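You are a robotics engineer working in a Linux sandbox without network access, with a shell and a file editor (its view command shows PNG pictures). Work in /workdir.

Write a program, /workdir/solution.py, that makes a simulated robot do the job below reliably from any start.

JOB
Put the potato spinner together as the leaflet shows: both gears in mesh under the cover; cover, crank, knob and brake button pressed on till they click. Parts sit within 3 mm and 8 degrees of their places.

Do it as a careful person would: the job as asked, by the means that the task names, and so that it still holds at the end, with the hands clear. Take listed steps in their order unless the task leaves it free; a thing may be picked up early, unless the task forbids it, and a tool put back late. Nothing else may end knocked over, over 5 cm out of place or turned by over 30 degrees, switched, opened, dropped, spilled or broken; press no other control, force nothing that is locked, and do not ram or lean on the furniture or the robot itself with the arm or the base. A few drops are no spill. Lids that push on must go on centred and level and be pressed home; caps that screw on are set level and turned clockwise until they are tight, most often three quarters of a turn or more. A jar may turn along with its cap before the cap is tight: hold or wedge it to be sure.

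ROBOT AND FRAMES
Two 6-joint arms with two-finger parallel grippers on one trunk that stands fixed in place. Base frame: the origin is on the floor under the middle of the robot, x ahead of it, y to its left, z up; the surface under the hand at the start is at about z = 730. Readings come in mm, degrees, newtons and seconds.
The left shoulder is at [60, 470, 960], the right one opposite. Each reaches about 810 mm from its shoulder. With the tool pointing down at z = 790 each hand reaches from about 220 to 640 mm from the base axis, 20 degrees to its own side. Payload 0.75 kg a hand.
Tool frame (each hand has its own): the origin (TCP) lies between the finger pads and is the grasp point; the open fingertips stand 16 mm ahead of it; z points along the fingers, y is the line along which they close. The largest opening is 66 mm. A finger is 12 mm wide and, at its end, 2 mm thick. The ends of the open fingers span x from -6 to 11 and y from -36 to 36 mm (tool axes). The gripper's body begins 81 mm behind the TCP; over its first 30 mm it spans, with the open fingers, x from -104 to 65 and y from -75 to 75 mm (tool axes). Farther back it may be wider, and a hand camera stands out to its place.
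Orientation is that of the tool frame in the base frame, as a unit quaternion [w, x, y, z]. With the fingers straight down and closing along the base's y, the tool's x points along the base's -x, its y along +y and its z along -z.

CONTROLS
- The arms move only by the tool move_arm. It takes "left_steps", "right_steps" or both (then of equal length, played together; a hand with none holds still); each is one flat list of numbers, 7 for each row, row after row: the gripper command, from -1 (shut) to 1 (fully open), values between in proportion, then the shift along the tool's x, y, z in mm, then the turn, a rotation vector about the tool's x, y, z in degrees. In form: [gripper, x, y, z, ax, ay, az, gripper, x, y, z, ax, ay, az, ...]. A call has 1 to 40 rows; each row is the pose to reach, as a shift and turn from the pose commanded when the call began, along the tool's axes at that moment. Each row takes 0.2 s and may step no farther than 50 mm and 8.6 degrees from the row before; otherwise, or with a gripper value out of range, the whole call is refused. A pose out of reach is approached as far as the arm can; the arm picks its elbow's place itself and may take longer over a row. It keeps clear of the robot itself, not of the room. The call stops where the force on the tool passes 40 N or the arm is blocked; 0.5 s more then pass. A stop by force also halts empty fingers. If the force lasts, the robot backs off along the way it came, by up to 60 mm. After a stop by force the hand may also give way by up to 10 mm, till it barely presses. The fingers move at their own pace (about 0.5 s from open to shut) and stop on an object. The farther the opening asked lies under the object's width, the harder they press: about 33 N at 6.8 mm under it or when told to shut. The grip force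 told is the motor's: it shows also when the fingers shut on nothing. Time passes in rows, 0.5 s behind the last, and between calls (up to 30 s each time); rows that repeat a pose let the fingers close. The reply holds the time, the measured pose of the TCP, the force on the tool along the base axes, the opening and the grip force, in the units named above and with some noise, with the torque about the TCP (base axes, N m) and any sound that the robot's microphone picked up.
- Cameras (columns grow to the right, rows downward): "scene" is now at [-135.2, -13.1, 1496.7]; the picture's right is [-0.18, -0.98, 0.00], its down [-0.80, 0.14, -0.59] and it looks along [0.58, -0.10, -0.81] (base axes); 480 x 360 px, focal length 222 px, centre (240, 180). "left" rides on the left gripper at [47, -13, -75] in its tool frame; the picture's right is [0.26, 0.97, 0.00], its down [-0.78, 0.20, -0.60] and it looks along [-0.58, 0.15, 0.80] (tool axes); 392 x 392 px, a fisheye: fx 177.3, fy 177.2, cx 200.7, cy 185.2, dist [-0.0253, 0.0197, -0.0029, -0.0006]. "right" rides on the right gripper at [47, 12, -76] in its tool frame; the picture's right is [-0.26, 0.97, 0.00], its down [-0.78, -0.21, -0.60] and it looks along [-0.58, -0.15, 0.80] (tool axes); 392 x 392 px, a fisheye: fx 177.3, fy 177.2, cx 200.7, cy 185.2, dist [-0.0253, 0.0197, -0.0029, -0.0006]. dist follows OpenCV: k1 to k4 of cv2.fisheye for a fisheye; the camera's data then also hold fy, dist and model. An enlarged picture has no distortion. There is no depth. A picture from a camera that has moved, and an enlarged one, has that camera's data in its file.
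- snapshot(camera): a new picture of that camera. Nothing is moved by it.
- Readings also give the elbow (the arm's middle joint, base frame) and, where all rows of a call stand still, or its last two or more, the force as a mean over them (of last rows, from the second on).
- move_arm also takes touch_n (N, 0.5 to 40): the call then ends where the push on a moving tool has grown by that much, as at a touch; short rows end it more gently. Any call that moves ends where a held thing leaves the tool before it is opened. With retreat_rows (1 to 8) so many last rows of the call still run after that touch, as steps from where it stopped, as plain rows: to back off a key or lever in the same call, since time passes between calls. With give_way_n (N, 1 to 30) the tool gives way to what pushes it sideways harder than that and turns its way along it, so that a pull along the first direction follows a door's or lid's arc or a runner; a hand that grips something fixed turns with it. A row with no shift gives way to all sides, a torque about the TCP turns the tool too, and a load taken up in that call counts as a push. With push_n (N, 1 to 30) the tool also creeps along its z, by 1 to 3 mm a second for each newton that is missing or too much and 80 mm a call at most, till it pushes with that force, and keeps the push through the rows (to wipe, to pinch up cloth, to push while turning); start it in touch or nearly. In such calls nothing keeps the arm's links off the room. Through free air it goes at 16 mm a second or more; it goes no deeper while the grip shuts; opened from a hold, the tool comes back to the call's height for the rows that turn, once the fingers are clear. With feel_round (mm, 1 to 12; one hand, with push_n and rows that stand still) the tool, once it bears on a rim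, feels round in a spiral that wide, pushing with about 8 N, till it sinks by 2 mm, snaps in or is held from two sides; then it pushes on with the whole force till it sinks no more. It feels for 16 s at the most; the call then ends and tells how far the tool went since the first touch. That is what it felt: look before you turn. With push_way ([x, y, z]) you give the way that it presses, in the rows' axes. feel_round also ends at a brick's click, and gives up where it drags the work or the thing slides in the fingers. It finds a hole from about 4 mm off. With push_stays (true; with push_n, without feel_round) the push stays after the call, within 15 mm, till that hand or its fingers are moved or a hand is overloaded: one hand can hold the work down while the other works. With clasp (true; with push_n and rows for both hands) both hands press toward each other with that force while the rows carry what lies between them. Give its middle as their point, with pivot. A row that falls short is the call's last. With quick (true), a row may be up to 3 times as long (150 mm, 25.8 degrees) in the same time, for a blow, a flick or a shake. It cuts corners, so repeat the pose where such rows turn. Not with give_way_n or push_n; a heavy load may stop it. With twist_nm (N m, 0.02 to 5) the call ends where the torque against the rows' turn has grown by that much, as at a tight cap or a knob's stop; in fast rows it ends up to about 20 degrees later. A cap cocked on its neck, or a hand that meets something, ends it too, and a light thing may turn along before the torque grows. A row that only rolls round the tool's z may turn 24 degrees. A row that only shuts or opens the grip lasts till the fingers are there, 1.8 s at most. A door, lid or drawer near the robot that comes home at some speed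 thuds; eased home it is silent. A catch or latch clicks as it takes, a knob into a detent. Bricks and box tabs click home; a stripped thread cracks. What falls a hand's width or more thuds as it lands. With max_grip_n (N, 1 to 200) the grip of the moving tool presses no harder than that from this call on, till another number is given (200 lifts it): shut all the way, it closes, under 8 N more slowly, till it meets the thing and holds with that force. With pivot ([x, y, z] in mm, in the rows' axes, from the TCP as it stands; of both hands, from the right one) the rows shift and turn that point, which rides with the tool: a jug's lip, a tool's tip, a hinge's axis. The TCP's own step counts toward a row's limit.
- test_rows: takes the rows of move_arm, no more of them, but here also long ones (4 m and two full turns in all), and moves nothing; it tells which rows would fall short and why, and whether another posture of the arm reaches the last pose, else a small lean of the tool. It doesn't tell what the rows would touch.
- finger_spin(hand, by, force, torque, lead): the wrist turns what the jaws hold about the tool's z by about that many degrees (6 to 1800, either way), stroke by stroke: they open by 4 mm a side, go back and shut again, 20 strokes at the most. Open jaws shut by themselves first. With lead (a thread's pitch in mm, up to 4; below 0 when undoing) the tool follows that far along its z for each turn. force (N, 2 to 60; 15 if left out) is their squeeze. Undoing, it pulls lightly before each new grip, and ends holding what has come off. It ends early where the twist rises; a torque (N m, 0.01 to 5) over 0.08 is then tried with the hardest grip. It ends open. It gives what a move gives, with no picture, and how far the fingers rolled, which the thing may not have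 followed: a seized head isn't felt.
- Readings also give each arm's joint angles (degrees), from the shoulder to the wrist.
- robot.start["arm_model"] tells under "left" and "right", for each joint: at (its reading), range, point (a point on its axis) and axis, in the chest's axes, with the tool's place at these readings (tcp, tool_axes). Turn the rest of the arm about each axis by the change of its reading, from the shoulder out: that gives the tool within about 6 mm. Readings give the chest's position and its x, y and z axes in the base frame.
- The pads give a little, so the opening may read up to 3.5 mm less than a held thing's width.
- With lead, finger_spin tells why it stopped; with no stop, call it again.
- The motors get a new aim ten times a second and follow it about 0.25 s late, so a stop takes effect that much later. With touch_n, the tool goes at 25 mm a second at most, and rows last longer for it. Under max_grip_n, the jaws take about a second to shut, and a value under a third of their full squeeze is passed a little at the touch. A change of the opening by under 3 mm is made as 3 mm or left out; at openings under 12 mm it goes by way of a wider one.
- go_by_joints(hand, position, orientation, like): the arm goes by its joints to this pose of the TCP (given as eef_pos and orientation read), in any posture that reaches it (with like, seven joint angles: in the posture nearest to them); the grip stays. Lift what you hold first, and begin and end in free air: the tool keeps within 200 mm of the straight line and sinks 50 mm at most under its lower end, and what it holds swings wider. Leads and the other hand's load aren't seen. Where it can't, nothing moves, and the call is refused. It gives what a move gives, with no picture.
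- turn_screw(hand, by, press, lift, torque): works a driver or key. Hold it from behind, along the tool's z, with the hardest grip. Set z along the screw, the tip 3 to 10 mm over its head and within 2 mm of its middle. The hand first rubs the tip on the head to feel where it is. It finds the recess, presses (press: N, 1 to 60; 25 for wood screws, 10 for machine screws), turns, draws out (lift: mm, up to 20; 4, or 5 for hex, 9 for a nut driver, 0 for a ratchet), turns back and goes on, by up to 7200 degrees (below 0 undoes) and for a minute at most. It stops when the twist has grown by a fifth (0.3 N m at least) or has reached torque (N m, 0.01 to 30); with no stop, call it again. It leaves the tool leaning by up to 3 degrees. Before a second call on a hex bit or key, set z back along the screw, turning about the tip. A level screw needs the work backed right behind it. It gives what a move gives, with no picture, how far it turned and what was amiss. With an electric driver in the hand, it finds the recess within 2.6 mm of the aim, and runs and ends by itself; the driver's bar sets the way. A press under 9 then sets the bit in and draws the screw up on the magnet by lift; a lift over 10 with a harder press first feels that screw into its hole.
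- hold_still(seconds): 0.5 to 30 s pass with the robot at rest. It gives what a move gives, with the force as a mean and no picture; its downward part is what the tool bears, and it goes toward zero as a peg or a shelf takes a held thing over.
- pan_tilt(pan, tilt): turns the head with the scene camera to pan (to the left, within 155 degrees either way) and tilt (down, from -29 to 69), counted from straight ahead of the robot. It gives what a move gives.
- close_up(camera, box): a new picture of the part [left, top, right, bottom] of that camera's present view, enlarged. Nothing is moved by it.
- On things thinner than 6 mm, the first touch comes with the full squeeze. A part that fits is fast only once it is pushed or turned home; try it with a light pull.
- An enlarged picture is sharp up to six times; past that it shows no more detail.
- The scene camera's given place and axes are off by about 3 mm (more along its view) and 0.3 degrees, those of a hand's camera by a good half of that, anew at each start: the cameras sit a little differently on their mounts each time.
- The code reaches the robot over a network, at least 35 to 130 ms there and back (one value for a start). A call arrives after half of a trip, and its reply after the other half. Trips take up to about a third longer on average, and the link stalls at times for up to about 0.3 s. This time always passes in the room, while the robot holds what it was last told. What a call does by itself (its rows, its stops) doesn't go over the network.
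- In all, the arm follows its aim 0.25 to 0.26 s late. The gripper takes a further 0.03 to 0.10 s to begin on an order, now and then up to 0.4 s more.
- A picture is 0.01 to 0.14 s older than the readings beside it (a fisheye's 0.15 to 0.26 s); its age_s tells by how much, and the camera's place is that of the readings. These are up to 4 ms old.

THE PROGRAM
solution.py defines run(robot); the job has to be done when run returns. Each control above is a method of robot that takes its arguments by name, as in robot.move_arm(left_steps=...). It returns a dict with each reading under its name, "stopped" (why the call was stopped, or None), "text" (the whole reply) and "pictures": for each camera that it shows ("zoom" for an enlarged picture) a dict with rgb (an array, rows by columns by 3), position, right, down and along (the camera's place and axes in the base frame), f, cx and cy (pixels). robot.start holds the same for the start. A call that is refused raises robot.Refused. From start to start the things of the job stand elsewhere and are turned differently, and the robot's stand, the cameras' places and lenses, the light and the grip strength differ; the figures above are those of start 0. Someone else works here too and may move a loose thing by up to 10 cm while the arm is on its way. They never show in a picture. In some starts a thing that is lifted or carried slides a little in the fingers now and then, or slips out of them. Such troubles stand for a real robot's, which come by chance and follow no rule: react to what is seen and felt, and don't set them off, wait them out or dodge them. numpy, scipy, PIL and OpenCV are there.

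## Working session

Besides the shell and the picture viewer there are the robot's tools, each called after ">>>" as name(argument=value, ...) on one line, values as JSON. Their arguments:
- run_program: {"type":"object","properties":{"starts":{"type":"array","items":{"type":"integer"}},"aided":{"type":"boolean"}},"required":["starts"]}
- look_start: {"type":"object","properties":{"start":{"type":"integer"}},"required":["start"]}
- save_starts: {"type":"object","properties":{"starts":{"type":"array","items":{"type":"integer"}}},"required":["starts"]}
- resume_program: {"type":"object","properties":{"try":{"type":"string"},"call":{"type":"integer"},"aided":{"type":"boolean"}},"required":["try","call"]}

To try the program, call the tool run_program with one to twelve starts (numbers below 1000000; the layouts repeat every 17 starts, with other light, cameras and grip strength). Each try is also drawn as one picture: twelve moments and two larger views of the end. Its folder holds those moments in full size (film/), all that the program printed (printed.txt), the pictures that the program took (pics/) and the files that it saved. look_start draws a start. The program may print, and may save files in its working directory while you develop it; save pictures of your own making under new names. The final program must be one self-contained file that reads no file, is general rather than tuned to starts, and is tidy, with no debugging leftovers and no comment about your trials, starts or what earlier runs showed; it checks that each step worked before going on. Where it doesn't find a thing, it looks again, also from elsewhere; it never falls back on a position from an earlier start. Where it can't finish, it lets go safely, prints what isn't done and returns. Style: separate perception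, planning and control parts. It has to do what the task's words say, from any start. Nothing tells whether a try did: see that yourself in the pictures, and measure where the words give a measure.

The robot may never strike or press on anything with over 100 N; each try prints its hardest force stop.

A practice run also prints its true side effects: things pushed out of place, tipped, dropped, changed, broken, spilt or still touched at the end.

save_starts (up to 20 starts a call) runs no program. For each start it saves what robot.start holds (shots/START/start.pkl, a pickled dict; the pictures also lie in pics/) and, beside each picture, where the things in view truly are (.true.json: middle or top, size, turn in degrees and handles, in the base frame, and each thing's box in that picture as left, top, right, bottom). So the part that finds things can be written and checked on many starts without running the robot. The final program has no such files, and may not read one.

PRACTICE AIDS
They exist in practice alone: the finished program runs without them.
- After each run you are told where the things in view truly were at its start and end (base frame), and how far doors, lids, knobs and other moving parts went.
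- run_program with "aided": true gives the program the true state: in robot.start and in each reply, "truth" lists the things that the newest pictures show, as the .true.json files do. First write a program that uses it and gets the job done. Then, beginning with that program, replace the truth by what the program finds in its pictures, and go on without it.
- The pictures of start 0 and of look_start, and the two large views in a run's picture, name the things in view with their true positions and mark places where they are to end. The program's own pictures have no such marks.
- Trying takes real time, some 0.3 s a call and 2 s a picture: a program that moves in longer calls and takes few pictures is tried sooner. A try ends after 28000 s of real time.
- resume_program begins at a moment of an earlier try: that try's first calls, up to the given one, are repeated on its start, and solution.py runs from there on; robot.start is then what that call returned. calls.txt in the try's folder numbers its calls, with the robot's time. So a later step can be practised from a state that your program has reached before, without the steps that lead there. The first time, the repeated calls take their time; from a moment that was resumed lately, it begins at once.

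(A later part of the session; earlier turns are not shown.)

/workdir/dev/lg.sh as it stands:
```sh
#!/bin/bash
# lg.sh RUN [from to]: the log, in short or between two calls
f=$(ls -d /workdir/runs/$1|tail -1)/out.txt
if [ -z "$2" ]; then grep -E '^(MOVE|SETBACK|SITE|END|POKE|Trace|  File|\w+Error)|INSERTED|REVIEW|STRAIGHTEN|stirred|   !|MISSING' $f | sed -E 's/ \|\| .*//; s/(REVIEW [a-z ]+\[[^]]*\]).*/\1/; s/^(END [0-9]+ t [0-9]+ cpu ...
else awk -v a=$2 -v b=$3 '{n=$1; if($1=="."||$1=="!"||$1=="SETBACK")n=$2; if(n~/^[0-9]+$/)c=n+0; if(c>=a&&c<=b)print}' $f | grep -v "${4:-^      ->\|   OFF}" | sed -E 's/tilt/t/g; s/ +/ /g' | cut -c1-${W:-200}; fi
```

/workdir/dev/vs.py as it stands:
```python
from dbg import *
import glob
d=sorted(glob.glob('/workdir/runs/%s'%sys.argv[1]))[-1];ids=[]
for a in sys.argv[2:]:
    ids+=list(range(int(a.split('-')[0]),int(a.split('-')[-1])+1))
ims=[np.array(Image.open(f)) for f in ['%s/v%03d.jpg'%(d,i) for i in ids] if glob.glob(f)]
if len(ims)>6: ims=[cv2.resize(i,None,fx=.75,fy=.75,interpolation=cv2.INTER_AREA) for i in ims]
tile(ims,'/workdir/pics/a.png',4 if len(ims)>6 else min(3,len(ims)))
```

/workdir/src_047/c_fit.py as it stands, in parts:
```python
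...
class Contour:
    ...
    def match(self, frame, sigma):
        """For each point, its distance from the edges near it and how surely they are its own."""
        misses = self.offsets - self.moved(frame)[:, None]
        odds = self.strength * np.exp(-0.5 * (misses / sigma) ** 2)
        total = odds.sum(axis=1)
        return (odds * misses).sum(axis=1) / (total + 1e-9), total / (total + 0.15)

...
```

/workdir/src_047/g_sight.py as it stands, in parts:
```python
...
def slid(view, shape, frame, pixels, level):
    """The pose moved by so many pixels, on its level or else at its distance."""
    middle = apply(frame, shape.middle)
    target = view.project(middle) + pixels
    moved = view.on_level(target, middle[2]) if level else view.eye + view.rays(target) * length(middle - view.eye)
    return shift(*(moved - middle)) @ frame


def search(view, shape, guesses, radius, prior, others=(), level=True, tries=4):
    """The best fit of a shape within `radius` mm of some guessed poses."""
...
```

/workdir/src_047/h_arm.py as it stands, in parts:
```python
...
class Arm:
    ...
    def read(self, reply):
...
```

>>> run_program(starts=[171,172,156,157,158,159,161,162,163,164,165,168], aided=true)

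```text
start 171: the program ran to its end; ended at 1271 s after 1010 calls; force stops 0; side effects: none; picture: runs/047_start171/film.png
truly, at the start (base frame, mm): spinner bowl middle [471.0, 127.0, 777.0], turned -173.0 degrees; spinner basket middle [466.0, 387.0, 782.0], turned -101.0 degrees; spinner lid middle [415.0, -139.0, 749.0], turned 107.0 degrees; small gear middle [221.0, 50.0, 738.0], turned 173.0 degrees; large gear middle [269.0, 260.0, 747.0], turned 61.0 degrees; gear cover middle [247.0, 430.0, 742.0], turned -96.0 degrees; spinner crank middle [254.0, -166.0, 744.0], turned 90.0 degrees; crank knob middle [282.0, 84.0, 743.0], turned -81.0 degrees; brake button middle [236.0, -77.0, 742.0], turned 115.0 degrees; yellow silk gerbera middle [335.0, -362.0, 759.0], turned 106.0 degrees; yellow silk gerbera middle [445.0, -362.0, 759.0], turned 106.0 degrees; wooden flower rest middle [390.0, -392.0, 746.0], turned -90.0 degrees; spinner leaflet middle [691.0, 171.0, 863.0], turned -91.0 degrees
truly, at the end (base frame, mm): spinner bowl middle [332.0, 66.0, 777.0], turned -124.0 degrees; spinner basket middle [332.0, 67.0, 793.0], turned -137.0 degrees; spinner lid middle [332.0, 67.0, 835.0], turned 41.0 degrees; gear cover middle [355.0, 87.0, 841.0], turned 42.0 degrees; spinner crank middle [384.0, 111.0, 868.0], turned 39.0 degrees; crank knob middle [404.0, 127.0, 882.0], turned -109.0 degrees; brake button middle [364.0, 13.0, 841.0], turned -24.0 degrees; yellow silk gerbera middle [280.0, -422.0, 759.0], turned -74.0 degrees; yellow silk gerbera middle [390.0, -422.0, 759.0], turned -74.0 degrees; wooden flower rest middle [390.0, -392.0, 746.0], turned -90.0 degrees; yellow silk gerbera middle [500.0, -422.0, 759.0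], turned -74.0 degrees; yellow silk gerbera middle [335.0, -362.0, 759.0], turned 106.0 degrees; marble foot middle [400.0, -635.0, 745.0], turned 0.0 degrees; yellow silk gerbera middle [445.0, -362.0, 759.0], turned 106.0 degrees; glass flower tube middle [330.0, -778.0, 785.0], turned -90.0 degrees; glass flower tube middle [270.0, -778.0, 785.0], turned -90.0 degrees
The spinner is together.

start 172: the program ran to its end; ended at 1148 s after 782 calls; force stops 0; side effects: spin cover on the floor; picture: runs/047_start172/film.png
truly, at the start (base frame, mm): spinner bowl middle [487.0, 12.0, 777.0], turned 0.0 degrees; spinner basket middle [461.0, 254.0, 782.0], turned -123.0 degrees; spinner lid middle [505.0, -208.0, 749.0], turned -89.0 degrees; small gear middle [247.0, 311.0, 738.0], turned -74.0 degrees; large gear middle [286.0, 47.0, 747.0], turned -72.0 degrees; gear cover middle [273.0, 198.0, 742.0], turned -80.0 degrees; spinner crank middle [350.0, -137.0, 744.0], turned -7.0 degrees; crank knob middle [271.0, -62.0, 743.0], turned 61.0 degrees; brake button middle [311.0, -397.0, 742.0], turned 68.0 degrees; yellow silk gerbera middle [335.0, -512.0, 759.0], turned 106.0 degrees; yellow silk gerbera middle [445.0, -512.0, 759.0], turned 106.0 degrees; spinner leaflet middle [720.0, 21.0, 863.0], turned -88.0 degrees; wooden flower rest middle [390.0, -542.0, 746.0], turned -90.0 degrees
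truly, at the end (base frame, mm): spinner bowl middle [447.0, 9.0, 777.0], turned 36.0 degrees; spinner basket middle [447.0, 9.0, 793.0], turned -110.0 degrees; spinner lid middle [448.0, 8.0, 835.0], turned 71.0 degrees; small gear middle [447.0, 9.0, 840.0], turned -23.0 degrees; large gear middle [463.0, 51.0, 849.0], turned -18.0 degrees; spinner crank middle [350.0, -137.0, 744.0], turned -7.0 degrees; crank knob middle [320.0, -225.0, 743.0], turned 41.0 degrees; brake button middle [311.0, -397.0, 742.0], turned 68.0 degrees; yellow silk gerbera middle [335.0, -512.0, 759.0], turned 106.0 degrees; yellow silk gerbera middle [445.0, -512.0, 759.0], turned 106.0 degrees; wooden flower rest middle [390.0, -542.0, 746.0], turned -90.0 degrees; yellow silk gerbera middle [280.0, -572.0, 759.0], turned -74.0 degrees; yellow silk gerbera middle [390.0, -572.0, 759.0], turned -74.0 degrees; yellow silk gerbera middle [500.0, -572.0, 759.0], turned -74.0 degrees; marble foot middle [400.0, -785.0, 745.0], turned 0.0 degrees
Setback: the fingers have no proper hold on the cover.
Setback: the fingers have no proper hold on the cover.
Setback: the fingers have no proper hold on the cover.
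Setback: the fingers have no proper hold on the cover.
Setback: the fingers have no proper hold on the cover.
Setback: the cover is nowhere to be seen.
Setback: the cover is nowhere to be seen.
Setback: the cover is nowhere to be seen.
Giving up: the cover is nowhere to be seen.
Not done: the cover is not on; the crank is not on; the knob is not on; the brake button is not on.

start 156: the program ran to its end; ended at 1416 s after 1154 calls; force stops 0; side effects: none; picture: runs/047_start156/film.png
truly, at the start (base frame, mm): spinner bowl middle [452.0, 112.0, 777.0], turned 102.0 degrees; spinner basket middle [487.0, 378.0, 782.0], turned 125.0 degrees; spinner lid middle [462.0, -144.0, 749.0], turned -96.0 degrees; small gear middle [247.0, -98.0, 738.0], turned -44.0 degrees; large gear middle [273.0, 96.0, 747.0], turned 93.0 degrees; gear cover middle [231.0, 267.0, 742.0], turned 86.0 degrees; spinner crank middle [310.0, -76.0, 744.0], turned 109.0 degrees; crank knob middle [321.0, -231.0, 743.0], turned -9.0 degrees; brake button middle [305.0, 246.0, 742.0], turned 177.0 degrees; yellow silk gerbera middle [335.0, -412.0, 759.0], turned 106.0 degrees; yellow silk gerbera middle [445.0, -412.0, 759.0], turned 106.0 degrees; spinner leaflet middle [715.0, 68.0, 863.0], turned -91.0 degrees; wooden flower rest middle [390.0, -442.0, 746.0], turned -90.0 degrees
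truly, at the end (base frame, mm): spinner bowl middle [352.0, 46.0, 777.0], turned 47.0 degrees; spinner basket middle [353.0, 46.0, 793.0], turned 160.0 degrees; spinner lid middle [353.0, 46.0, 835.0], turned 70.0 degrees; gear cover middle [364.0, 74.0, 841.0], turned 72.0 degrees; spinner crank middle [377.0, 109.0, 868.0], turned 69.0 degrees; crank knob middle [386.0, 133.0, 882.0], turned -106.0 degrees; brake button middle [407.0, 13.0, 841.0], turned -61.0 degrees; yellow silk gerbera middle [280.0, -472.0, 759.0], turned -74.0 degrees; yellow silk gerbera middle [390.0, -472.0, 759.0], turned -74.0 degrees; wooden flower rest middle [390.0, -442.0, 746.0], turned -90.0 degrees; yellow silk gerbera middle [335.0, -412.0, 759.0], turned 106.0 degrees; yellow silk gerbera middle [444.0, -417.0, 759.0], turned 103.0 degrees; yellow silk gerbera middle [500.0, -472.0, 759.0], turned -74.0 degrees; marble foot middle [400.0, -685.0, 745.0], turned 0.0 degrees; glass flower tube middle [330.0, -828.0, 785.0], turned -90.0 degrees; glass flower tube middle [270.0, -828.0, 785.0], turned -90.0 degrees
Setback: the cover is nowhere to be seen.
Setback: the knob sits askew in the fingers.
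The spinner is together.

start 157: the program ran to its end; ended at 2013 s after 1620 calls; force stops 0; side effects: none; picture: runs/047_start157/film.png
truly, at the start (base frame, mm): spinner bowl middle [449.0, -75.0, 777.0], turned -64.0 degrees; spinner basket middle [463.0, 185.0, 782.0], turned -162.0 degrees; spinner lid middle [435.0, -322.0, 749.0], turned 178.0 degrees; small gear middle [273.0, -161.0, 738.0], turned 72.0 degrees; large gear middle [269.0, 7.0, 747.0], turned -157.0 degrees; gear cover middle [271.0, 213.0, 742.0], turned 167.0 degrees; spinner crank middle [287.0, -270.0, 744.0], turned 127.0 degrees; crank knob middle [243.0, -68.0, 743.0], turned 174.0 degrees; brake button middle [270.0, -347.0, 742.0], turned 46.0 degrees; yellow silk gerbera middle [335.0, -562.0, 759.0], turned 106.0 degrees; yellow silk gerbera middle [445.0, -562.0, 759.0], turned 106.0 degrees; wooden flower rest middle [390.0, -592.0, 746.0], turned -90.0 degrees; spinner leaflet middle [705.0, -9.0, 863.0], turned -91.0 degrees
truly, at the end (base frame, mm): spinner bowl middle [429.0, -16.0, 777.0], turned -46.0 degrees; spinner basket middle [429.0, -15.0, 793.0], turned -68.0 degrees; spinner lid middle [429.0, -15.0, 835.0], turned -72.0 degrees; small gear middle [429.0, -15.0, 840.0], turned 107.0 degrees; gear cover middle [438.0, -44.0, 841.0], turned -71.0 degrees; spinner crank middle [449.0, -79.0, 868.0], turned -73.0 degrees; crank knob middle [457.0, -103.0, 882.0], turned -101.0 degrees; brake button middle [366.0, -23.0, 841.0], turned -45.0 degrees; yellow silk gerbera middle [335.0, -562.0, 759.0], turned 106.0 degrees; yellow silk gerbera middle [445.0, -562.0, 759.0], turned 106.0 degrees; wooden flower rest middle [390.0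, -592.0, 746.0], turned -90.0 degrees; yellow silk gerbera middle [280.0, -622.0, 759.0], turned -74.0 degrees; yellow silk gerbera middle [390.0, -622.0, 759.0], turned -74.0 degrees; yellow silk gerbera middle [500.0, -622.0, 759.0], turned -74.0 degrees
Setback: the small gear is not where it was.
Setback: the brake button does not click.
Setback: the brake button does not click.
Setback: the brake button does not click.
The spinner is together.

start 158: the program ran to its end; ended at 1150 s after 927 calls; force stops 0; side effects: none; picture: runs/047_start158/film.png
truly, at the start (base frame, mm): spinner bowl middle [596.0, 103.0, 777.0], turned -89.0 degrees; spinner basket middle [615.0, 367.0, 782.0], turned -10.0 degrees; spinner lid middle [654.0, -156.0, 749.0], turned -90.0 degrees; small gear middle [414.0, -150.0, 738.0], turned 76.0 degrees; large gear middle [406.0, 105.0, 747.0], turned 157.0 degrees; gear cover middle [454.0, 336.0, 742.0], turned 100.0 degrees; spinner crank middle [490.0, -65.0, 744.0], turned -153.0 degrees; crank knob middle [510.0, -258.0, 743.0], turned -93.0 degrees; brake button middle [497.0, -162.0, 742.0], turned -177.0 degrees; yellow silk gerbera middle [485.0, -412.0, 759.0], turned 106.0 degrees
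truly, at the end (base frame, mm): spinner bowl middle [438.0, 11.0, 777.0], turned -159.0 degrees; spinner basket middle [439.0, 11.0, 793.0], turned -93.0 degrees; spinner lid middle [440.0, 11.0, 835.0], turned -89.0 degrees; large gear middle [440.0, -35.0, 849.0], turned 1.0 degrees; gear cover middle [441.0, -19.0, 841.0], turned -91.0 degrees; spinner crank middle [440.0, -56.0, 868.0], turned -88.0 degrees; crank knob middle [441.0, -82.0, 882.0], turned 147.0 degrees; brake button middle [378.0, 22.0, 841.0], turned 167.0 degrees; yellow silk gerbera middle [430.0, -472.0, 759.0], turned -74.0 degrees; yellow silk gerbera middle [485.0, -412.0, 759.0], turned 106.0 degrees; yellow silk gerbera middle [540.0, -472.0, 759.0], turned -74.0 degrees; wooden flower rest middle [540.0, -442.0, 746.0], turned -90.0 degrees; yellow silk gerbera middle [595.0, -412.0, 759.0], turned 106.0 degrees; marble foot middle [550.0, -685.0, 745.0], turned 0.0 degrees; yellow silk gerbera middle [650.0, -472.0, 759.0], turned -74.0 degrees; glass flower tube middle [420.0, -828.0, 785.0], turned -90.0 degrees
The spinner is together.

start 159: the program ran to its end; ended at 1142 s after 924 calls; force stops 0; side effects: none; picture: runs/047_start159/film.png
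truly, at the start (base frame, mm): spinner bowl middle [489.0, 73.0, 777.0], turned -88.0 degrees; spinner basket middle [503.0, 301.0, 782.0], turned -119.0 degrees; spinner lid middle [490.0, -191.0, 749.0], turned 1.0 degrees; small gear middle [346.0, 8.0, 738.0], turned 3.0 degrees; large gear middle [340.0, 145.0, 747.0], turned 82.0 degrees; gear cover middle [312.0, 270.0, 742.0], turned -73.0 degrees; spinner crank middle [339.0, -58.0, 744.0], turned 152.0 degrees; crank knob middle [342.0, -184.0, 743.0], turned -58.0 degrees; brake button middle [310.0, -270.0, 742.0], turned 133.0 degrees; yellow silk gerbera middle [385.0, -412.0, 759.0], turned 106.0 degrees; yellow silk gerbera middle [495.0, -412.0, 759.0], turned 106.0 degrees; wooden flower rest middle [440.0, -442.0, 746.0], turned -90.0 degrees; yellow silk gerbera middle [330.0, -472.0, 759.0], turned -74.0 degrees; yellow silk gerbera middle [440.0, -472.0, 759.0], turned -74.0 degrees
truly, at the end (base frame, mm): spinner bowl middle [353.0, -19.0, 777.0], turned -107.0 degrees; spinner basket middle [353.0, -20.0, 793.0], turned -99.0 degrees; spinner lid middle [354.0, -20.0, 835.0], turned 80.0 degrees; gear cover middle [359.0, 9.0, 841.0], turned 81.0 degrees; spinner crank middle [366.0, 46.0, 868.0], turned 78.0 degrees; crank knob middle [371.0, 71.0, 882.0], turned -149.0 degrees; brake button middle [413.0, -43.0, 841.0], turned 2.0 degrees; yellow silk gerbera middle [330.0, -472.0, 759.0], turned -74.0 degrees; yellow silk gerbera middle [440.0, -472.0, 759.0], turned -74.0 degrees; yellow silk gerbera middle [385.0, -412.0, 759.0], turned 106.0 degrees; wooden flower rest middle [440.0, -442.0, 746.0], turned -90.0 degrees; yellow silk gerbera middle [495.0, -412.0, 759.0], turned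 106.0 degrees; yellow silk gerbera middle [550.0, -472.0, 759.0], turned -74.0 degrees; marble foot middle [450.0, -685.0, 745.0], turned 0.0 degrees; glass flower tube middle [320.0, -828.0, 785.0], turned -90.0 degrees; glass flower tube middle [380.0, -828.0, 785.0], turned -90.0 degrees
The spinner is together.

start 161: the program ran to its end; ended at 1188 s after 974 calls; force stops 0; side effects: none; picture: runs/047_start161/film.png
truly, at the start (base frame, mm): spinner bowl middle [505.0, 115.0, 777.0], turned -104.0 degrees; spinner basket middle [520.0, 369.0, 782.0], turned 6.0 degrees; spinner lid middle [596.0, -163.0, 749.0], turned -88.0 degrees; small gear middle [273.0, 110.0, 738.0], turned -77.0 degrees; large gear middle [304.0, 196.0, 747.0], turned -96.0 degrees; gear cover middle [324.0, 307.0, 742.0], turned 87.0 degrees; spinner crank middle [412.0, -183.0, 744.0], turned -66.0 degrees; crank knob middle [428.0, -37.0, 743.0], turned -75.0 degrees; brake button middle [298.0, 29.0, 742.0], turned 136.0 degrees; yellow silk gerbera middle [385.0, -412.0, 759.0], turned 106.0 degrees; yellow silk gerbera middle [495.0, -412.0, 759.0], turned 106.0 degrees; wooden flower rest middle [440.0, -442.0, 746.0], turned -90.0 degrees
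truly, at the end (base frame, mm): spinner bowl middle [406.0, 0.0, 777.0], turned -107.0 degrees; spinner basket middle [406.0, 0.0, 793.0], turned -159.0 degrees; spinner lid middle [406.0, 0.0, 835.0], turned -68.0 degrees; large gear middle [423.0, -43.0, 849.0], turned 19.0 degrees; gear cover middle [418.0, -28.0, 841.0], turned -70.0 degrees; spinner crank middle [430.0, -63.0, 868.0], turned -70.0 degrees; crank knob middle [439.0, -88.0, 882.0], turned 161.0 degrees; brake button middle [344.0, -12.0, 841.0], turned 140.0 degrees; yellow silk gerbera middle [330.0, -472.0, 759.0], turned -74.0 degrees; yellow silk gerbera middle [440.0, -472.0, 759.0], turned -74.0 degrees; yellow silk gerbera middle [385.0, -412.0, 759.0], turned 106.0 degrees; wooden flower rest middle [440.0, -442.0, 746.0], turned -90.0 degrees; yellow silk gerbera middle [495.0, -412.0, 759.0], turned 106.0 degrees; yellow silk gerbera middle [550.0, -472.0, 759.0], turned -74.0 degrees; marble foot middle [450.0, -685.0, 745.0], turned 0.0 degrees; glass flower tube middle [320.0, -828.0, 785.0], turned -90.0 degrees
Setback: the small gear is not where it was.
The spinner is together.

start 162: the program ran to its end; ended at 1243 s after 970 calls; force stops 0; side effects: none; picture: runs/047_start162/film.png
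truly, at the start (base frame, mm): spinner bowl middle [507.0, 53.0, 777.0], turned -19.0 degrees; spinner basket middle [542.0, 286.0, 782.0], turned -88.0 degrees; spinner lid middle [531.0, -196.0, 749.0], turned -91.0 degrees; small gear middle [314.0, -341.0, 738.0], turned -12.0 degrees; large gear middle [313.0, 159.0, 747.0], turned -49.0 degrees; gear cover middle [321.0, 302.0, 742.0], turned -151.0 degrees; spinner crank middle [340.0, -154.0, 744.0], turned -105.0 degrees; crank knob middle [348.0, 42.0, 743.0], turned 100.0 degrees; brake button middle [362.0, -277.0, 742.0], turned -96.0 degrees; yellow silk gerbera middle [385.0, -462.0, 759.0], turned 106.0 degrees; yellow silk gerbera middle [495.0, -462.0, 759.0], turned 106.0 degrees; wooden flower rest middle [440.0, -492.0, 746.0], turned -90.0 degrees
truly, at the end (base frame, mm): spinner bowl middle [413.0, 5.0, 777.0], turned -98.0 degrees; spinner basket middle [414.0, 5.0, 793.0], turned -91.0 degrees; spinner lid middle [414.0, 5.0, 835.0], turned -3.0 degrees; gear cover middle [445.0, 3.0, 841.0], turned 1.0 degrees; spinner crank middle [482.0, 3.0, 868.0], turned -1.0 degrees; crank knob middle [508.0, 2.0, 882.0], turned -176.0 degrees; brake button middle [399.0, -56.0, 841.0], turned 151.0 degrees; yellow silk gerbera middle [330.0, -522.0, 759.0], turned -74.0 degrees; yellow silk gerbera middle [385.0, -462.0, 759.0], turned 106.0 degrees; yellow silk gerbera middle [440.0, -522.0, 759.0], turned -74.0 degrees; wooden flower rest middle [440.0, -492.0, 746.0], turned -90.0 degrees; yellow silk gerbera middle [495.0, -462.0, 759.0], turned 106.0 degrees; yellow silk gerbera middle [550.0, -522.0, 759.0], turned -74.0 degrees; marble foot middle [450.0, -735.0, 745.0], turned 0.0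 degrees
The spinner is together.

start 163: the program ran to its end; ended at 1257 s after 999 calls; force stops 0; side effects: none; picture: runs/047_start163/film.png
truly, at the start (base frame, mm): spinner bowl middle [586.0, 109.0, 777.0], turned 85.0 degrees; spinner basket middle [566.0, 357.0, 782.0], turned 178.0 degrees; spinner lid middle [540.0, -123.0, 749.0], turned 93.0 degrees; small gear middle [342.0, -143.0, 738.0], turned -140.0 degrees; large gear middle [421.0, 238.0, 747.0], turned -109.0 degrees; gear cover middle [373.0, 374.0, 742.0], turned 136.0 degrees; spinner crank middle [438.0, 92.0, 744.0], turned -71.0 degrees; crank knob middle [379.0, 87.0, 743.0], turned 53.0 degrees; brake button middle [381.0, 19.0, 742.0], turned 7.0 degrees; yellow silk gerbera middle [435.0, -412.0, 759.0], turned 106.0 degrees
truly, at the end (base frame, mm): spinner bowl middle [389.0, 41.0, 777.0], turned 79.0 degrees; spinner basket middle [389.0, 42.0, 793.0], turned -70.0 degrees; spinner lid middle [390.0, 41.0, 835.0], turned 109.0 degrees; gear cover middle [380.0, 69.0, 841.0], turned 109.0 degrees; spinner crank middle [368.0, 105.0, 868.0], turned 108.0 degrees; crank knob middle [360.0, 129.0, 882.0], turned -49.0 degrees; brake button middle [453.0, 50.0, 841.0], turned -176.0 degrees; yellow silk gerbera middle [380.0, -472.0, 759.0], turned -74.0 degrees; yellow silk gerbera middle [490.0, -472.0, 759.0], turned -74.0 degrees; yellow silk gerbera middle [435.0, -412.0, 759.0], turned 106.0 degrees; wooden flower rest middle [490.0, -442.0, 746.0], turned -90.0 degrees; yellow silk gerbera middle [545.0, -412.0, 759.0], turned 106.0 degrees; marble foot middle [500.0, -685.0, 745.0], turned 0.0 degrees; yellow silk gerbera middle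 [600.0, -472.0, 759.0], turned -74.0 degrees; glass flower tube middle [370.0, -828.0, 785.0], turned -90.0 degrees; glass flower tube middle [430.0, -828.0, 785.0], turned -90.0 degrees
Setback: the bowl is not where it was.
The spinner is together.

start 164: the program ran to its end; ended at 1184 s after 955 calls; force stops 0; side effects: none; picture: runs/047_start164/film.png
truly, at the start (base frame, mm): spinner bowl middle [473.0, 71.0, 777.0], turned -92.0 degrees; spinner basket middle [515.0, 314.0, 782.0], turned -133.0 degrees; spinner lid middle [473.0, -141.0, 749.0], turned -92.0 degrees; small gear middle [321.0, -181.0, 738.0], turned 8.0 degrees; large gear middle [313.0, 114.0, 747.0], turned 143.0 degrees; gear cover middle [305.0, 332.0, 742.0], turned -44.0 degrees; spinner crank middle [298.0, -54.0, 744.0], turned 154.0 degrees; crank knob middle [328.0, -241.0, 743.0], turned 8.0 degrees; brake button middle [544.0, -338.0, 742.0], turned -100.0 degrees; yellow silk gerbera middle [385.0, -462.0, 759.0], turned 106.0 degrees; yellow silk gerbera middle [495.0, -462.0, 759.0], turned 106.0 degrees; wooden flower rest middle [440.0, -492.0, 746.0], turned -90.0 degrees; yellow silk gerbera middle [440.0, -522.0, 759.0], turned -74.0 degrees; yellow silk gerbera middle [330.0, -522.0, 759.0], turned -74.0 degrees; spinner leaflet middle [773.0, -19.0, 863.0], turned -92.0 degrees; yellow silk gerbera middle [550.0, -522.0, 759.0], turned -74.0 degrees
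truly, at the end (base frame, mm): spinner bowl middle [347.0, 50.0, 777.0], turned -148.0 degrees; spinner basket middle [348.0, 51.0, 793.0], turned -140.0 degrees; spinner lid middle [348.0, 51.0, 835.0], turned 42.0 degrees; gear cover middle [370.0, 71.0, 841.0], turned 44.0 degrees; spinner crank middle [398.0, 97.0, 868.0], turned 43.0 degrees; crank knob middle [417.0, 114.0, 882.0], turned -100.0 degrees; brake button middle [381.0, -3.0, 841.0], turned -57.0 degrees; yellow silk gerbera middle [330.0, -522.0, 759.0], turned -74.0 degrees; yellow silk gerbera middle [385.0, -462.0, 759.0], turned 106.0 degrees; yellow silk gerbera middle [440.0, -522.0, 759.0], turned -74.0 degrees; wooden flower rest middle [440.0, -492.0, 746.0], turned -90.0 degrees; yellow silk gerbera middle [495.0, -462.0, 759.0], turned 106.0 degrees; yellow silk gerbera middle [550.0, -522.0, 759.0], turned -74.0 degrees; marble foot middle [450.0, -735.0, 745.0], turned 0.0 degrees
The spinner is together.

start 165: the program ran to its end; ended at 1146 s after 917 calls; force stops 0; side effects: none; picture: runs/047_start165/film.png
truly, at the start (base frame, mm): spinner bowl middle [494.0, 43.0, 777.0], turned -16.0 degrees; spinner basket middle [541.0, 292.0, 782.0], turned -173.0 degrees; spinner lid middle [547.0, -232.0, 749.0], turned -11.0 degrees; small gear middle [250.0, 91.0, 738.0], turned 13.0 degrees; large gear middle [273.0, 229.0, 747.0], turned -75.0 degrees; gear cover middle [280.0, 346.0, 742.0], turned -150.0 degrees; spinner crank middle [316.0, -205.0, 744.0], turned 37.0 degrees; crank knob middle [316.0, 7.0, 743.0], turned -144.0 degrees; brake button middle [306.0, 114.0, 742.0], turned 27.0 degrees; yellow silk gerbera middle [385.0,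 -462.0, 759.0], turned 106.0 degrees; yellow silk gerbera middle [495.0, -462.0, 759.0], turned 106.0 degrees
truly, at the end (base frame, mm): spinner bowl middle [340.0, -85.0, 777.0], turned -97.0 degrees; spinner basket middle [341.0, -85.0, 793.0], turned -119.0 degrees; spinner lid middle [341.0, -86.0, 835.0], turned 152.0 degrees; gear cover middle [314.0, -72.0, 841.0], turned 151.0 degrees; spinner crank middle [282.0, -54.0, 868.0], turned 152.0 degrees; crank knob middle [259.0, -41.0, 882.0], turned 165.0 degrees; brake button middle [381.0, -37.0, 841.0], turned 133.0 degrees; yellow silk gerbera middle [330.0, -522.0, 759.0], turned -74.0 degrees; yellow silk gerbera middle [385.0, -462.0, 759.0], turned 106.0 degrees; yellow silk gerbera middle [440.0, -522.0, 759.0], turned -74.0 degrees; wooden flower rest middle [440.0, -492.0, 746.0], turned -90.0 degrees; yellow silk gerbera middle [495.0, -462.0, 759.0], turned 106.0 degrees; yellow silk gerbera middle [550.0, -522.0, 759.0], turned -74.0 degrees; marble foot middle [450.0, -735.0, 745.0], turned 0.0 degrees
Setback: the knob is not where it was.
Setback: there is no way to get hold of the knob.
Setback: there is no way to get hold of the knob.
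Setback: there is no way to get hold of the knob.
Setback: the knob cannot be moved aside.
The spinner is together.

start 168: the program ran to its end; ended at 1053 s after 852 calls; force stops 0; side effects: none; picture: runs/047_start168/film.png
truly, at the start (base frame, mm): spinner bowl middle [495.0, 50.0, 777.0], turned 110.0 degrees; spinner basket middle [520.0, 350.0, 782.0], turned -180.0 degrees; spinner lid middle [536.0, -234.0, 749.0], turned 13.0 degrees; small gear middle [314.0, -64.0, 738.0], turned 12.0 degrees; large gear middle [304.0, 132.0, 747.0], turned -92.0 degrees; gear cover middle [341.0, 298.0, 742.0], turned 163.0 degrees; spinner crank middle [306.0, 30.0, 744.0], turned 141.0 degrees; crank knob middle [279.0, -195.0, 743.0], turned -142.0 degrees; brake button middle [377.0, -140.0, 742.0], turned -9.0 degrees; yellow silk gerbera middle [385.0, -462.0, 759.0], turned 106.0 degrees; yellow silk gerbera middle [495.0, -462.0, 759.0], turned 106.0 degrees
truly, at the end (base frame, mm): spinner bowl middle [469.0, 0.0, 777.0], turned 33.0 degrees; spinner basket middle [469.0, 0.0, 793.0], turned 101.0 degrees; spinner lid middle [470.0, 0.0, 835.0], turned 102.0 degrees; large gear middle [460.0, 45.0, 849.0], turned 11.0 degrees; gear cover middle [464.0, 30.0, 841.0], turned 103.0 degrees; spinner crank middle [456.0, 67.0, 868.0], turned 101.0 degrees; crank knob middle [452.0, 92.0, 882.0], turned -166.0 degrees; brake button middle [533.0, 1.0, 841.0], turned -73.0 degrees; yellow silk gerbera middle [330.0, -522.0, 759.0], turned -74.0 degrees; yellow silk gerbera middle [385.0, -462.0, 759.0], turned 106.0 degrees; yellow silk gerbera middle [440.0, -522.0, 759.0], turned -74.0 degrees; wooden flower rest middle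 [440.0, -492.0, 746.0], turned -90.0 degrees; yellow silk gerbera middle [495.0, -462.0, 759.0], turned 106.0 degrees; yellow silk gerbera middle [550.0, -522.0, 759.0], turned -74.0 degrees; marble foot middle [450.0, -735.0, 745.0], turned 0.0 degrees
The spinner is together.
```

```bash
cd /workdir; dev/lg.sh 047_start172 | tail -22; n=$(grep -n "checkpoint.*large gear" runs/047_start172/out.txt | cut -d: -f1); tail -n +$n runs/047_start172/out.txt | grep -v "^      ->\|recognise\|key" | sed -E 's/tilt/t/g; s/ +/ /g; s/\|\| bowl.*\| cover/|| cover/; s/\| crank.*//' | cut -c1-170 | head -64
```

```text
 INSERTED large gear [ 0.1 -0.7 2. -0.3 -0.2 -0.1]
 REVIEW large gear [-0.5 -0. 2.2 -0.4 -0.1 0. ]
MOVE cover left final w53 5.4 [268.2 218.9 751.1] t [-5.5 28. ] yaw 100.8 > [448.2 14.1 850.1] t [ -9.7 -26.9] yaw -109.8
SETBACK 517 the fingers have no proper hold on the cover
MOVE cover left final w53 5.8 [267.4 219.1 751.4] t [-5.1 28.2] yaw 99.9 > [448. 13.8 849.7] t [ -9.7 -26.9] yaw -109.9
SETBACK 546 the fingers have no proper hold on the cover
MOVE cover left final w53 6.6 [267.9 219.5 751.1] t [-5.1 28.2] yaw 100.2 > [447.9 13.5 850. ] t [ -9.7 -26.9] yaw -109.9
SETBACK 587 the fingers have no proper hold on the cover
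MOVE cover left final w53 7.0 [268.9 219.1 751.1] t [-5.1 28.2] yaw 100.3 > [447.7 13.7 849.8] t [ -9.8 -26.9] yaw -110.1
SETBACK 623 the fingers have no proper hold on the cover
MOVE cover left final w53 7.9 [269.5 218. 750.1] t [-6.4 36.3] yaw 100.1 > [448.3 15.2 849. ] t [-12.6 -34.6] yaw -110.0
SETBACK 660 the fingers have no proper hold on the cover
 MISSING cover cover [291, 394] y-27 t171 z4
 REVIEW cover [ 0.9 0.2 -2.6 -0.2 0.6 3.1]
SETBACK 701 the cover is nowhere to be seen
 MISSING cover cover [295, 397] y-13 t180 z0
 REVIEW cover [ 0.8 -1.1 -0.6 -0.5 -0. 13.6]
SETBACK 736 the cover is nowhere to be seen
 MISSING cover cover [295, 397] y-13 t180 z0
 REVIEW cover [ 1. -0.5 -2.5 -0.1 -0. 3.4]
SETBACK 776 the cover is nowhere to be seen
END 782 t 1148 cpu 120
== checkpoint 494 large gear []
496 LOOK v225 t 646 cpu 74
 OFF knob [ 301. -212.1 740.9] t [ 28.8 -49.2] yaw 120.3 truth knob [320, -225] y41 t85 z722
MOVE cover left final w53 5.4 [268.2 218.9 751.1] t [-5.5 28. ] yaw 100.8 > [448.2 14.1 850.1] t [ -9.7 -26.9] yaw -109.8
499 l sight lid v226 score 0.71 n 1100 share 0.88 [445. 4.8 828.5] t [-0.3 0.2] yaw 70.0 d [ 0. -0.2 -0.5 -0.2 -0.3 -0.1]
502 l sight cover v227 score 0.78 n 349 share 1.00 [273.6 183.9 729.4] t [0. 0.] yaw -79.9 d [-1.4 0.5 -0.7 0.1 -0.1 -0.8]
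509 l sight cover v228 score 0.77 n 387 share 1.00 [273.5 183.7 730.4] t [ 0.2 -0. ] yaw -80.1 d [ 0.1 -0.2 0.9 0.1 0.1 -0.1]
 down [-0.1 0.4 -0.2 -0.2 -0. -0.2] [-2. 4. 3.]
 gap 57.8
SETBACK 517 the fingers have no proper hold on the cover || cover [273, 198] y-80 t0 z730 
523 LOOK v229 t 688 cpu 76
 OFF knob [ 301. -212.1 740.9] t [ 28.8 -49.2] yaw 120.3 truth knob [320, -225] y41 t85 z722
MOVE cover left final w53 5.8 [267.4 219.1 751.4] t [-5.1 28.2] yaw 99.9 > [448. 13.8 849.7] t [ -9.7 -26.9] yaw -109.9
526 l sight lid v230 score 0.71 n 1110 share 0.88 [444.7 4.5 828.9] t [-0.3 0.2] yaw 70.1 d [-0. -0.3 0.3 -0. -0. -0.1]
529 l sight cover v231 score 0.78 n 348 share 1.00 [273.7 184.1 729.6] t [-0.1 0. ] yaw -80.0 d [ 0.1 0.6 -0.7 -0.1 -0.3 0.1]
538 l sight cover v232 score 0.76 n 386 share 1.00 [273.6 183.7 730.6] t [-0.1 0. ] yaw -80.2 d [ 0.1 -0.4 0.9 0. 0. -0.2]
 down [-0.3 0.6 0.1 -0.3 -0.1 0. ] [-4. 4. 4.]
 gap 58.3
SETBACK 546 the fingers have no proper hold on the cover || cover [273, 198] y-80 t0 z730 
553 LOOK v233 t 734 cpu 78
 OFF knob [ 301. -212.1 740.9] t [ 28.8 -49.2] yaw 120.3 truth knob [320, -225] y41 t85 z722
MOVE cover left final w53 6.6 [267.9 219.5 751.1] t [-5.1 28.2] yaw 100.2 > [447.9 13.5 850. ] t [ -9.7 -26.9] yaw -109.9
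565 l sight lid v250 score 0.71 n 1094 share 0.85 [444.5 4.6 828.8] t [-0.2 0.3] yaw 69.9 d [-0.1 0.1 -0.1 -0.1 -0. -0.2]
568 l sight cover v251 score 0.78 n 349 share 1.00 [274.8 184.3 729.6] t [-0.2 0. ] yaw -79.7 d [ 0.5 0.4 -0.4 -0. -0.2 0.1]
576 l sight cover v252 score 0.77 n 387 share 1.00 [274.5 184.2 730.7] t [ 0. -0.] yaw -79.8 d [-0.2 -0.1 1.1 0.1 0.3 -0.1]
 down [-0.5 0.9 1.2 0.1 0.2 -0.4] [ 0. -1. 0.]
 gap 58.3
SETBACK 587 the fingers have no proper hold on the cover || cover [275, 198] y-80 t0 z730 
593 LOOK v253 t 795 cpu 85
 OFF knob [ 301. -212.1 740.9] t [ 28.8 -49.2] yaw 120.3 truth knob [320, -225] y41 t85 z722
MOVE cover left final w53 7.0 [268.9 219.1 751.1] t [-5.1 28.2] yaw 100.3 > [447.7 13.7 849.8] t [ -9.8 -26.9] yaw -110.1
605 l sight lid v270 score 0.71 n 1078 share 0.85 [444.6 4.8 828.9] t [-0.2 0.3] yaw 69.9 d [ 0.2 0.2 0.1 -0. -0. 0. ]
608 l sight cover v271 score 0.78 n 349 share 1.00 [275.4 183.7 729.4] t [-0.2 0.1] yaw -79.6 d [ 0. 0.3 -0.6 -0.1 -0.2 0.1]
615 l sight cover v272 score 0.77 n 388 share 1.00 [275.6 183.4 730.5] t [ 0.1 -0.1] yaw -79.8 d [ 0.2 -0.3 1.1 0.1 0.2 -0.2]
 down [ 0. -0.2 -0.4 -0.2 0.1 0. ] [-4. 4. 3.]
 gap 57.2
SETBACK 623 the fingers have no proper hold on the cover || cover [275, 198] y-80 t0 z730 
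629 LOOK v273 t 853 cpu 91
 OFF knob [ 301. -212.1 740.9] t [ 28.8 -49.2] yaw 120.3 truth knob [320, -225] y41 t85 z722
MOVE cover left final w53 7.9 [269.5 218. 750.1] t [-6.4 36.3] yaw 100.1 > [448.3 15.2 849. ] t [-12.6 -34.6] yaw -110.0
637 l sight lid v275 score 0.72 n 1044 share 0.82 [444.3 4.2 829.2] t [-0.3 0. ] yaw 69.8 d [-0.2 -0.7 0.3 0.2 -0.1 -0.2]
640 l sight cover v276 score 0.78 n 358 share 1.00 [275.4 184. 730.1] t [-0. 0.3] yaw -80.0 d [-0.1 0.2 0.1 -0.3 -0. -0.1]
648 l sight cover v277 score 0.76 n 390 share 1.00 [275.9 183.8 730.9] t [-0. -0.] yaw -80.0 d [ 0.4 -0.2 0.8 0.3 0. -0. ]
 down [-0.5 0. 1.1 0.5 -0.1 -0.1] [ 0. -0. 1.]
 gap 60.7
SETBACK 660 the fingers have no proper hold on the cover || cover [276, 198] y-79 t0 z730 
667 LOOK v278 t 916 cpu 94
 MISSING cover cover [291, 394] y-27 t171 z4
 OFF knob [ 301. -212.1 740.9] t [ 28.8 -49.2] yaw 120.3 truth knob [320, -225] y41 t85 z722
676 l sight lid v295 score 0.62 n 596 share 0.93 [445.7 5.2 828.3] t [-0.1 -0.2] yaw 70.4 d [ 1.4 0.9 -0.9 0.2 0.2 0.5]
677 l sight cover v296 score 0.21 n 313 share 0.70 [462. 48.5 825.8] t [0.8 0.1] yaw 73.4 d [ 0.9 0.2 -2.6 -0.2 0.6 3.1]
 REVIEW cover [ 0.9 0.2 -2.6 -0.2 0.6 3.1] bowl [447, 9] y36 t0 z730 | basket [447, 9] y-110 t1 z740 | lid [448, 8] y71 t0 z816 | small gear [447, 9] y-23 t0 z832 | large
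SETBACK 701 the cover is nowhere to be seen || cover [295, 397] y-13 t180 z0 
708 LOOK v298 t 995 cpu 104
 MISSING cover cover [295, 397] y-13 t180 z0
 OFF knob [ 301. -212.1 740.9] t [ 28.8 -49.2] yaw 120.3 truth knob [320, -225] y41 t85 z722
711 l sight lid v299 score 0.63 n 612 share 0.93 [445.5 5.3 827.5] t [ 0.2 -0.2] yaw 70.5 d [-0.2 0.1 -1.5 0.2 0.2 0.1]
712 l sight cover v300 score 0.21 n 360 share 0.78 [461.6 47.4 827.1] t [0.1 0.3] yaw 84.1 d [ 0.8 -1.1 -0.6 -0.5 -0. 13.6]
 REVIEW cover [ 0.8 -1.1 -0.6 -0.5 -0. 13.6] bowl [447, 9] y36 t0 z730 | basket [447, 9] y-110 t1 z740 | lid [448, 8] y71 t0 z816 | small gear [447, 9] y-23 t0 z832 | lar
SETBACK 736 the cover is nowhere to be seen || cover [295, 397] y-13 t180 z0 
743 LOOK v302 t 1069 cpu 110
 MISSING cover cover [295, 397] y-13 t180 z0
 OFF knob [ 301. -212.1 740.9] t [ 28.8 -49.2] yaw 120.3 truth knob [320, -225] y41 t85 z722
751 l sight lid v318 score 0.64 n 623 share 0.95 [445.6 5.4 827.9] t [ 0.1 -0.4] yaw 70.5 d [ 0.2 0.1 -1.1 0.4 0.1 -0. ]
```

```bash
cd /workdir; cat > dev/t49.py <<'E'
import glob,re,numpy as np
rows=[]
for d in sorted(glob.glob('/workdir/runs/0[34]*_start*')):
    try:L=open(d+'/out.txt').read().split('\n')
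    except: continue
    for i,l in enumerate(L):
        m=re.match(r'MOVE cover \w+ (\w+) w(\d+) [\d.]+ \[.*?\] tilt \[ *([-\d.]+) +([-\d.]+) *\] yaw ([-\d.]+)',l)
        if not m or m[2]!='53':continue
        yaw=gap=None;slid=[];res=[]
        for k in L[i+1:]:
            if k.startswith(('MOVE','==')):break
            a=re.search(r'sight cover .* yaw ([-\d.]+) d',k)
            if a and gap is None: yaw=float(a[1])
            a=re.match(r' +gap ([\d.]+)',k)
            if a: gap=float(a[1])
            a=re.search(r'held cover .* d \[(.*?)\] gap ([\d.]+)',k)
            if a: v=np.array(a[1].split(),float);slid.append('%.0f/%.0f'%(np.linalg.norm(v[:3]),np.linalg.norm(v[3:])))
            if 'stirred' in k:res.append('s')
            if 'INSERTED' in k:res.append('I')
            if 'SETBACK' in k:res.append(k.split('||')[0][12:40])
        if gap and yaw is not None:
            t=-(float(m[3])*np.cos(np.radians(yaw))+float(m[4])*np.sin(np.radians(yaw)))
            rows.append((round(t),gap,d[-12:],m[1],slid[:3],''.join(res)))
import collections
g=collections.defaultdict(list)
for r in rows:g[int(round(r[0]/9.5))*10].append(r)
for k in sorted(g):
    print(k,len(g[k]),'gap',min(r[1] for r in g[k]),np.median([r[1] for r in g[k]]),max(r[1] for r in g[k]),collections.Counter(r[5] for r in g[k]).most_common())
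    if abs(k)>=20:print('     ',[(r[2],r[4][:2]) for r in g[k]][:8])
E
python dev/t49.py; cd dev; python vs.py 047_start172 228 272 277 278
```

```text
-30 1 gap 53.0 53.0 53.0 [('I', 1)]
      [('/031_start39', ['0/1', '1/1'])]
-20 17 gap 48.5 51.8 55.4 [('I', 15), ('the cover has fallen out of ', 2)]
      [('s/030_start5', ['2/1', '3/1']), ('s/030_start9', ['4/2', '1/1']), ('/031_start25', ['1/1', '1/1']), ('/031_start26', ['2/2', '1/1']), ('/031_start38', ['3/1', '1/1']), ('033_start107', ['1/1', '2/0']), ('033_start110', ['1/1', '1/1']), ('033_start111', ['2/1', '1/0'])]
-10 20 gap 49.7 53.55 55.8 [('I', 10), ('the cover has fallen out of ', 5), ('', 4), ('sssII', 1)]
0 40 gap 49.5 52.7 54.6 [('I', 23), ('', 10), ('the cover has fallen out of ', 5), ('the cover has slid too far i', 1), ('the cover sits askew in the ', 1)]
10 14 gap 51.2 52.25 53.8 [('I', 11), ('the cover has fallen out of ', 3)]
20 25 gap 52.9 54.6 56.8 [('I', 21), ('the cover has fallen out of ', 3), ('sssI', 1)]
      [('s/030_start0', ['1/3', '2/1']), ('/030_start12', ['18/5', '2/0']), ('/030_start13', ['2/4', '1/1']), ('/031_start15', ['2/1', '0/1']), ('/031_start19', ['1/1', '6/3']), ('/032_start19', ['2/1', '1/1']), ('033_start102', ['1/0', '2/1']), ('033_start104', ['1/1', '1/0'])]
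30 6 gap 56.2 57.5 58.3 [('the fingers have no proper h', 4), ('I', 2)]
      [('/031_start29', ['1/1', '1/1']), ('037_start117', ['1/1', '1/0']), ('047_start172', []), ('047_start172', []), ('047_start172', []), ('047_start172', [])]
40 1 gap 60.7 60.7 60.7 [('the fingers have no proper hthe cover is nowhere to be sthe cover is nowhere to be sthe cover is nowhere to be s', 1)]
      [('047_start172', [])]
```

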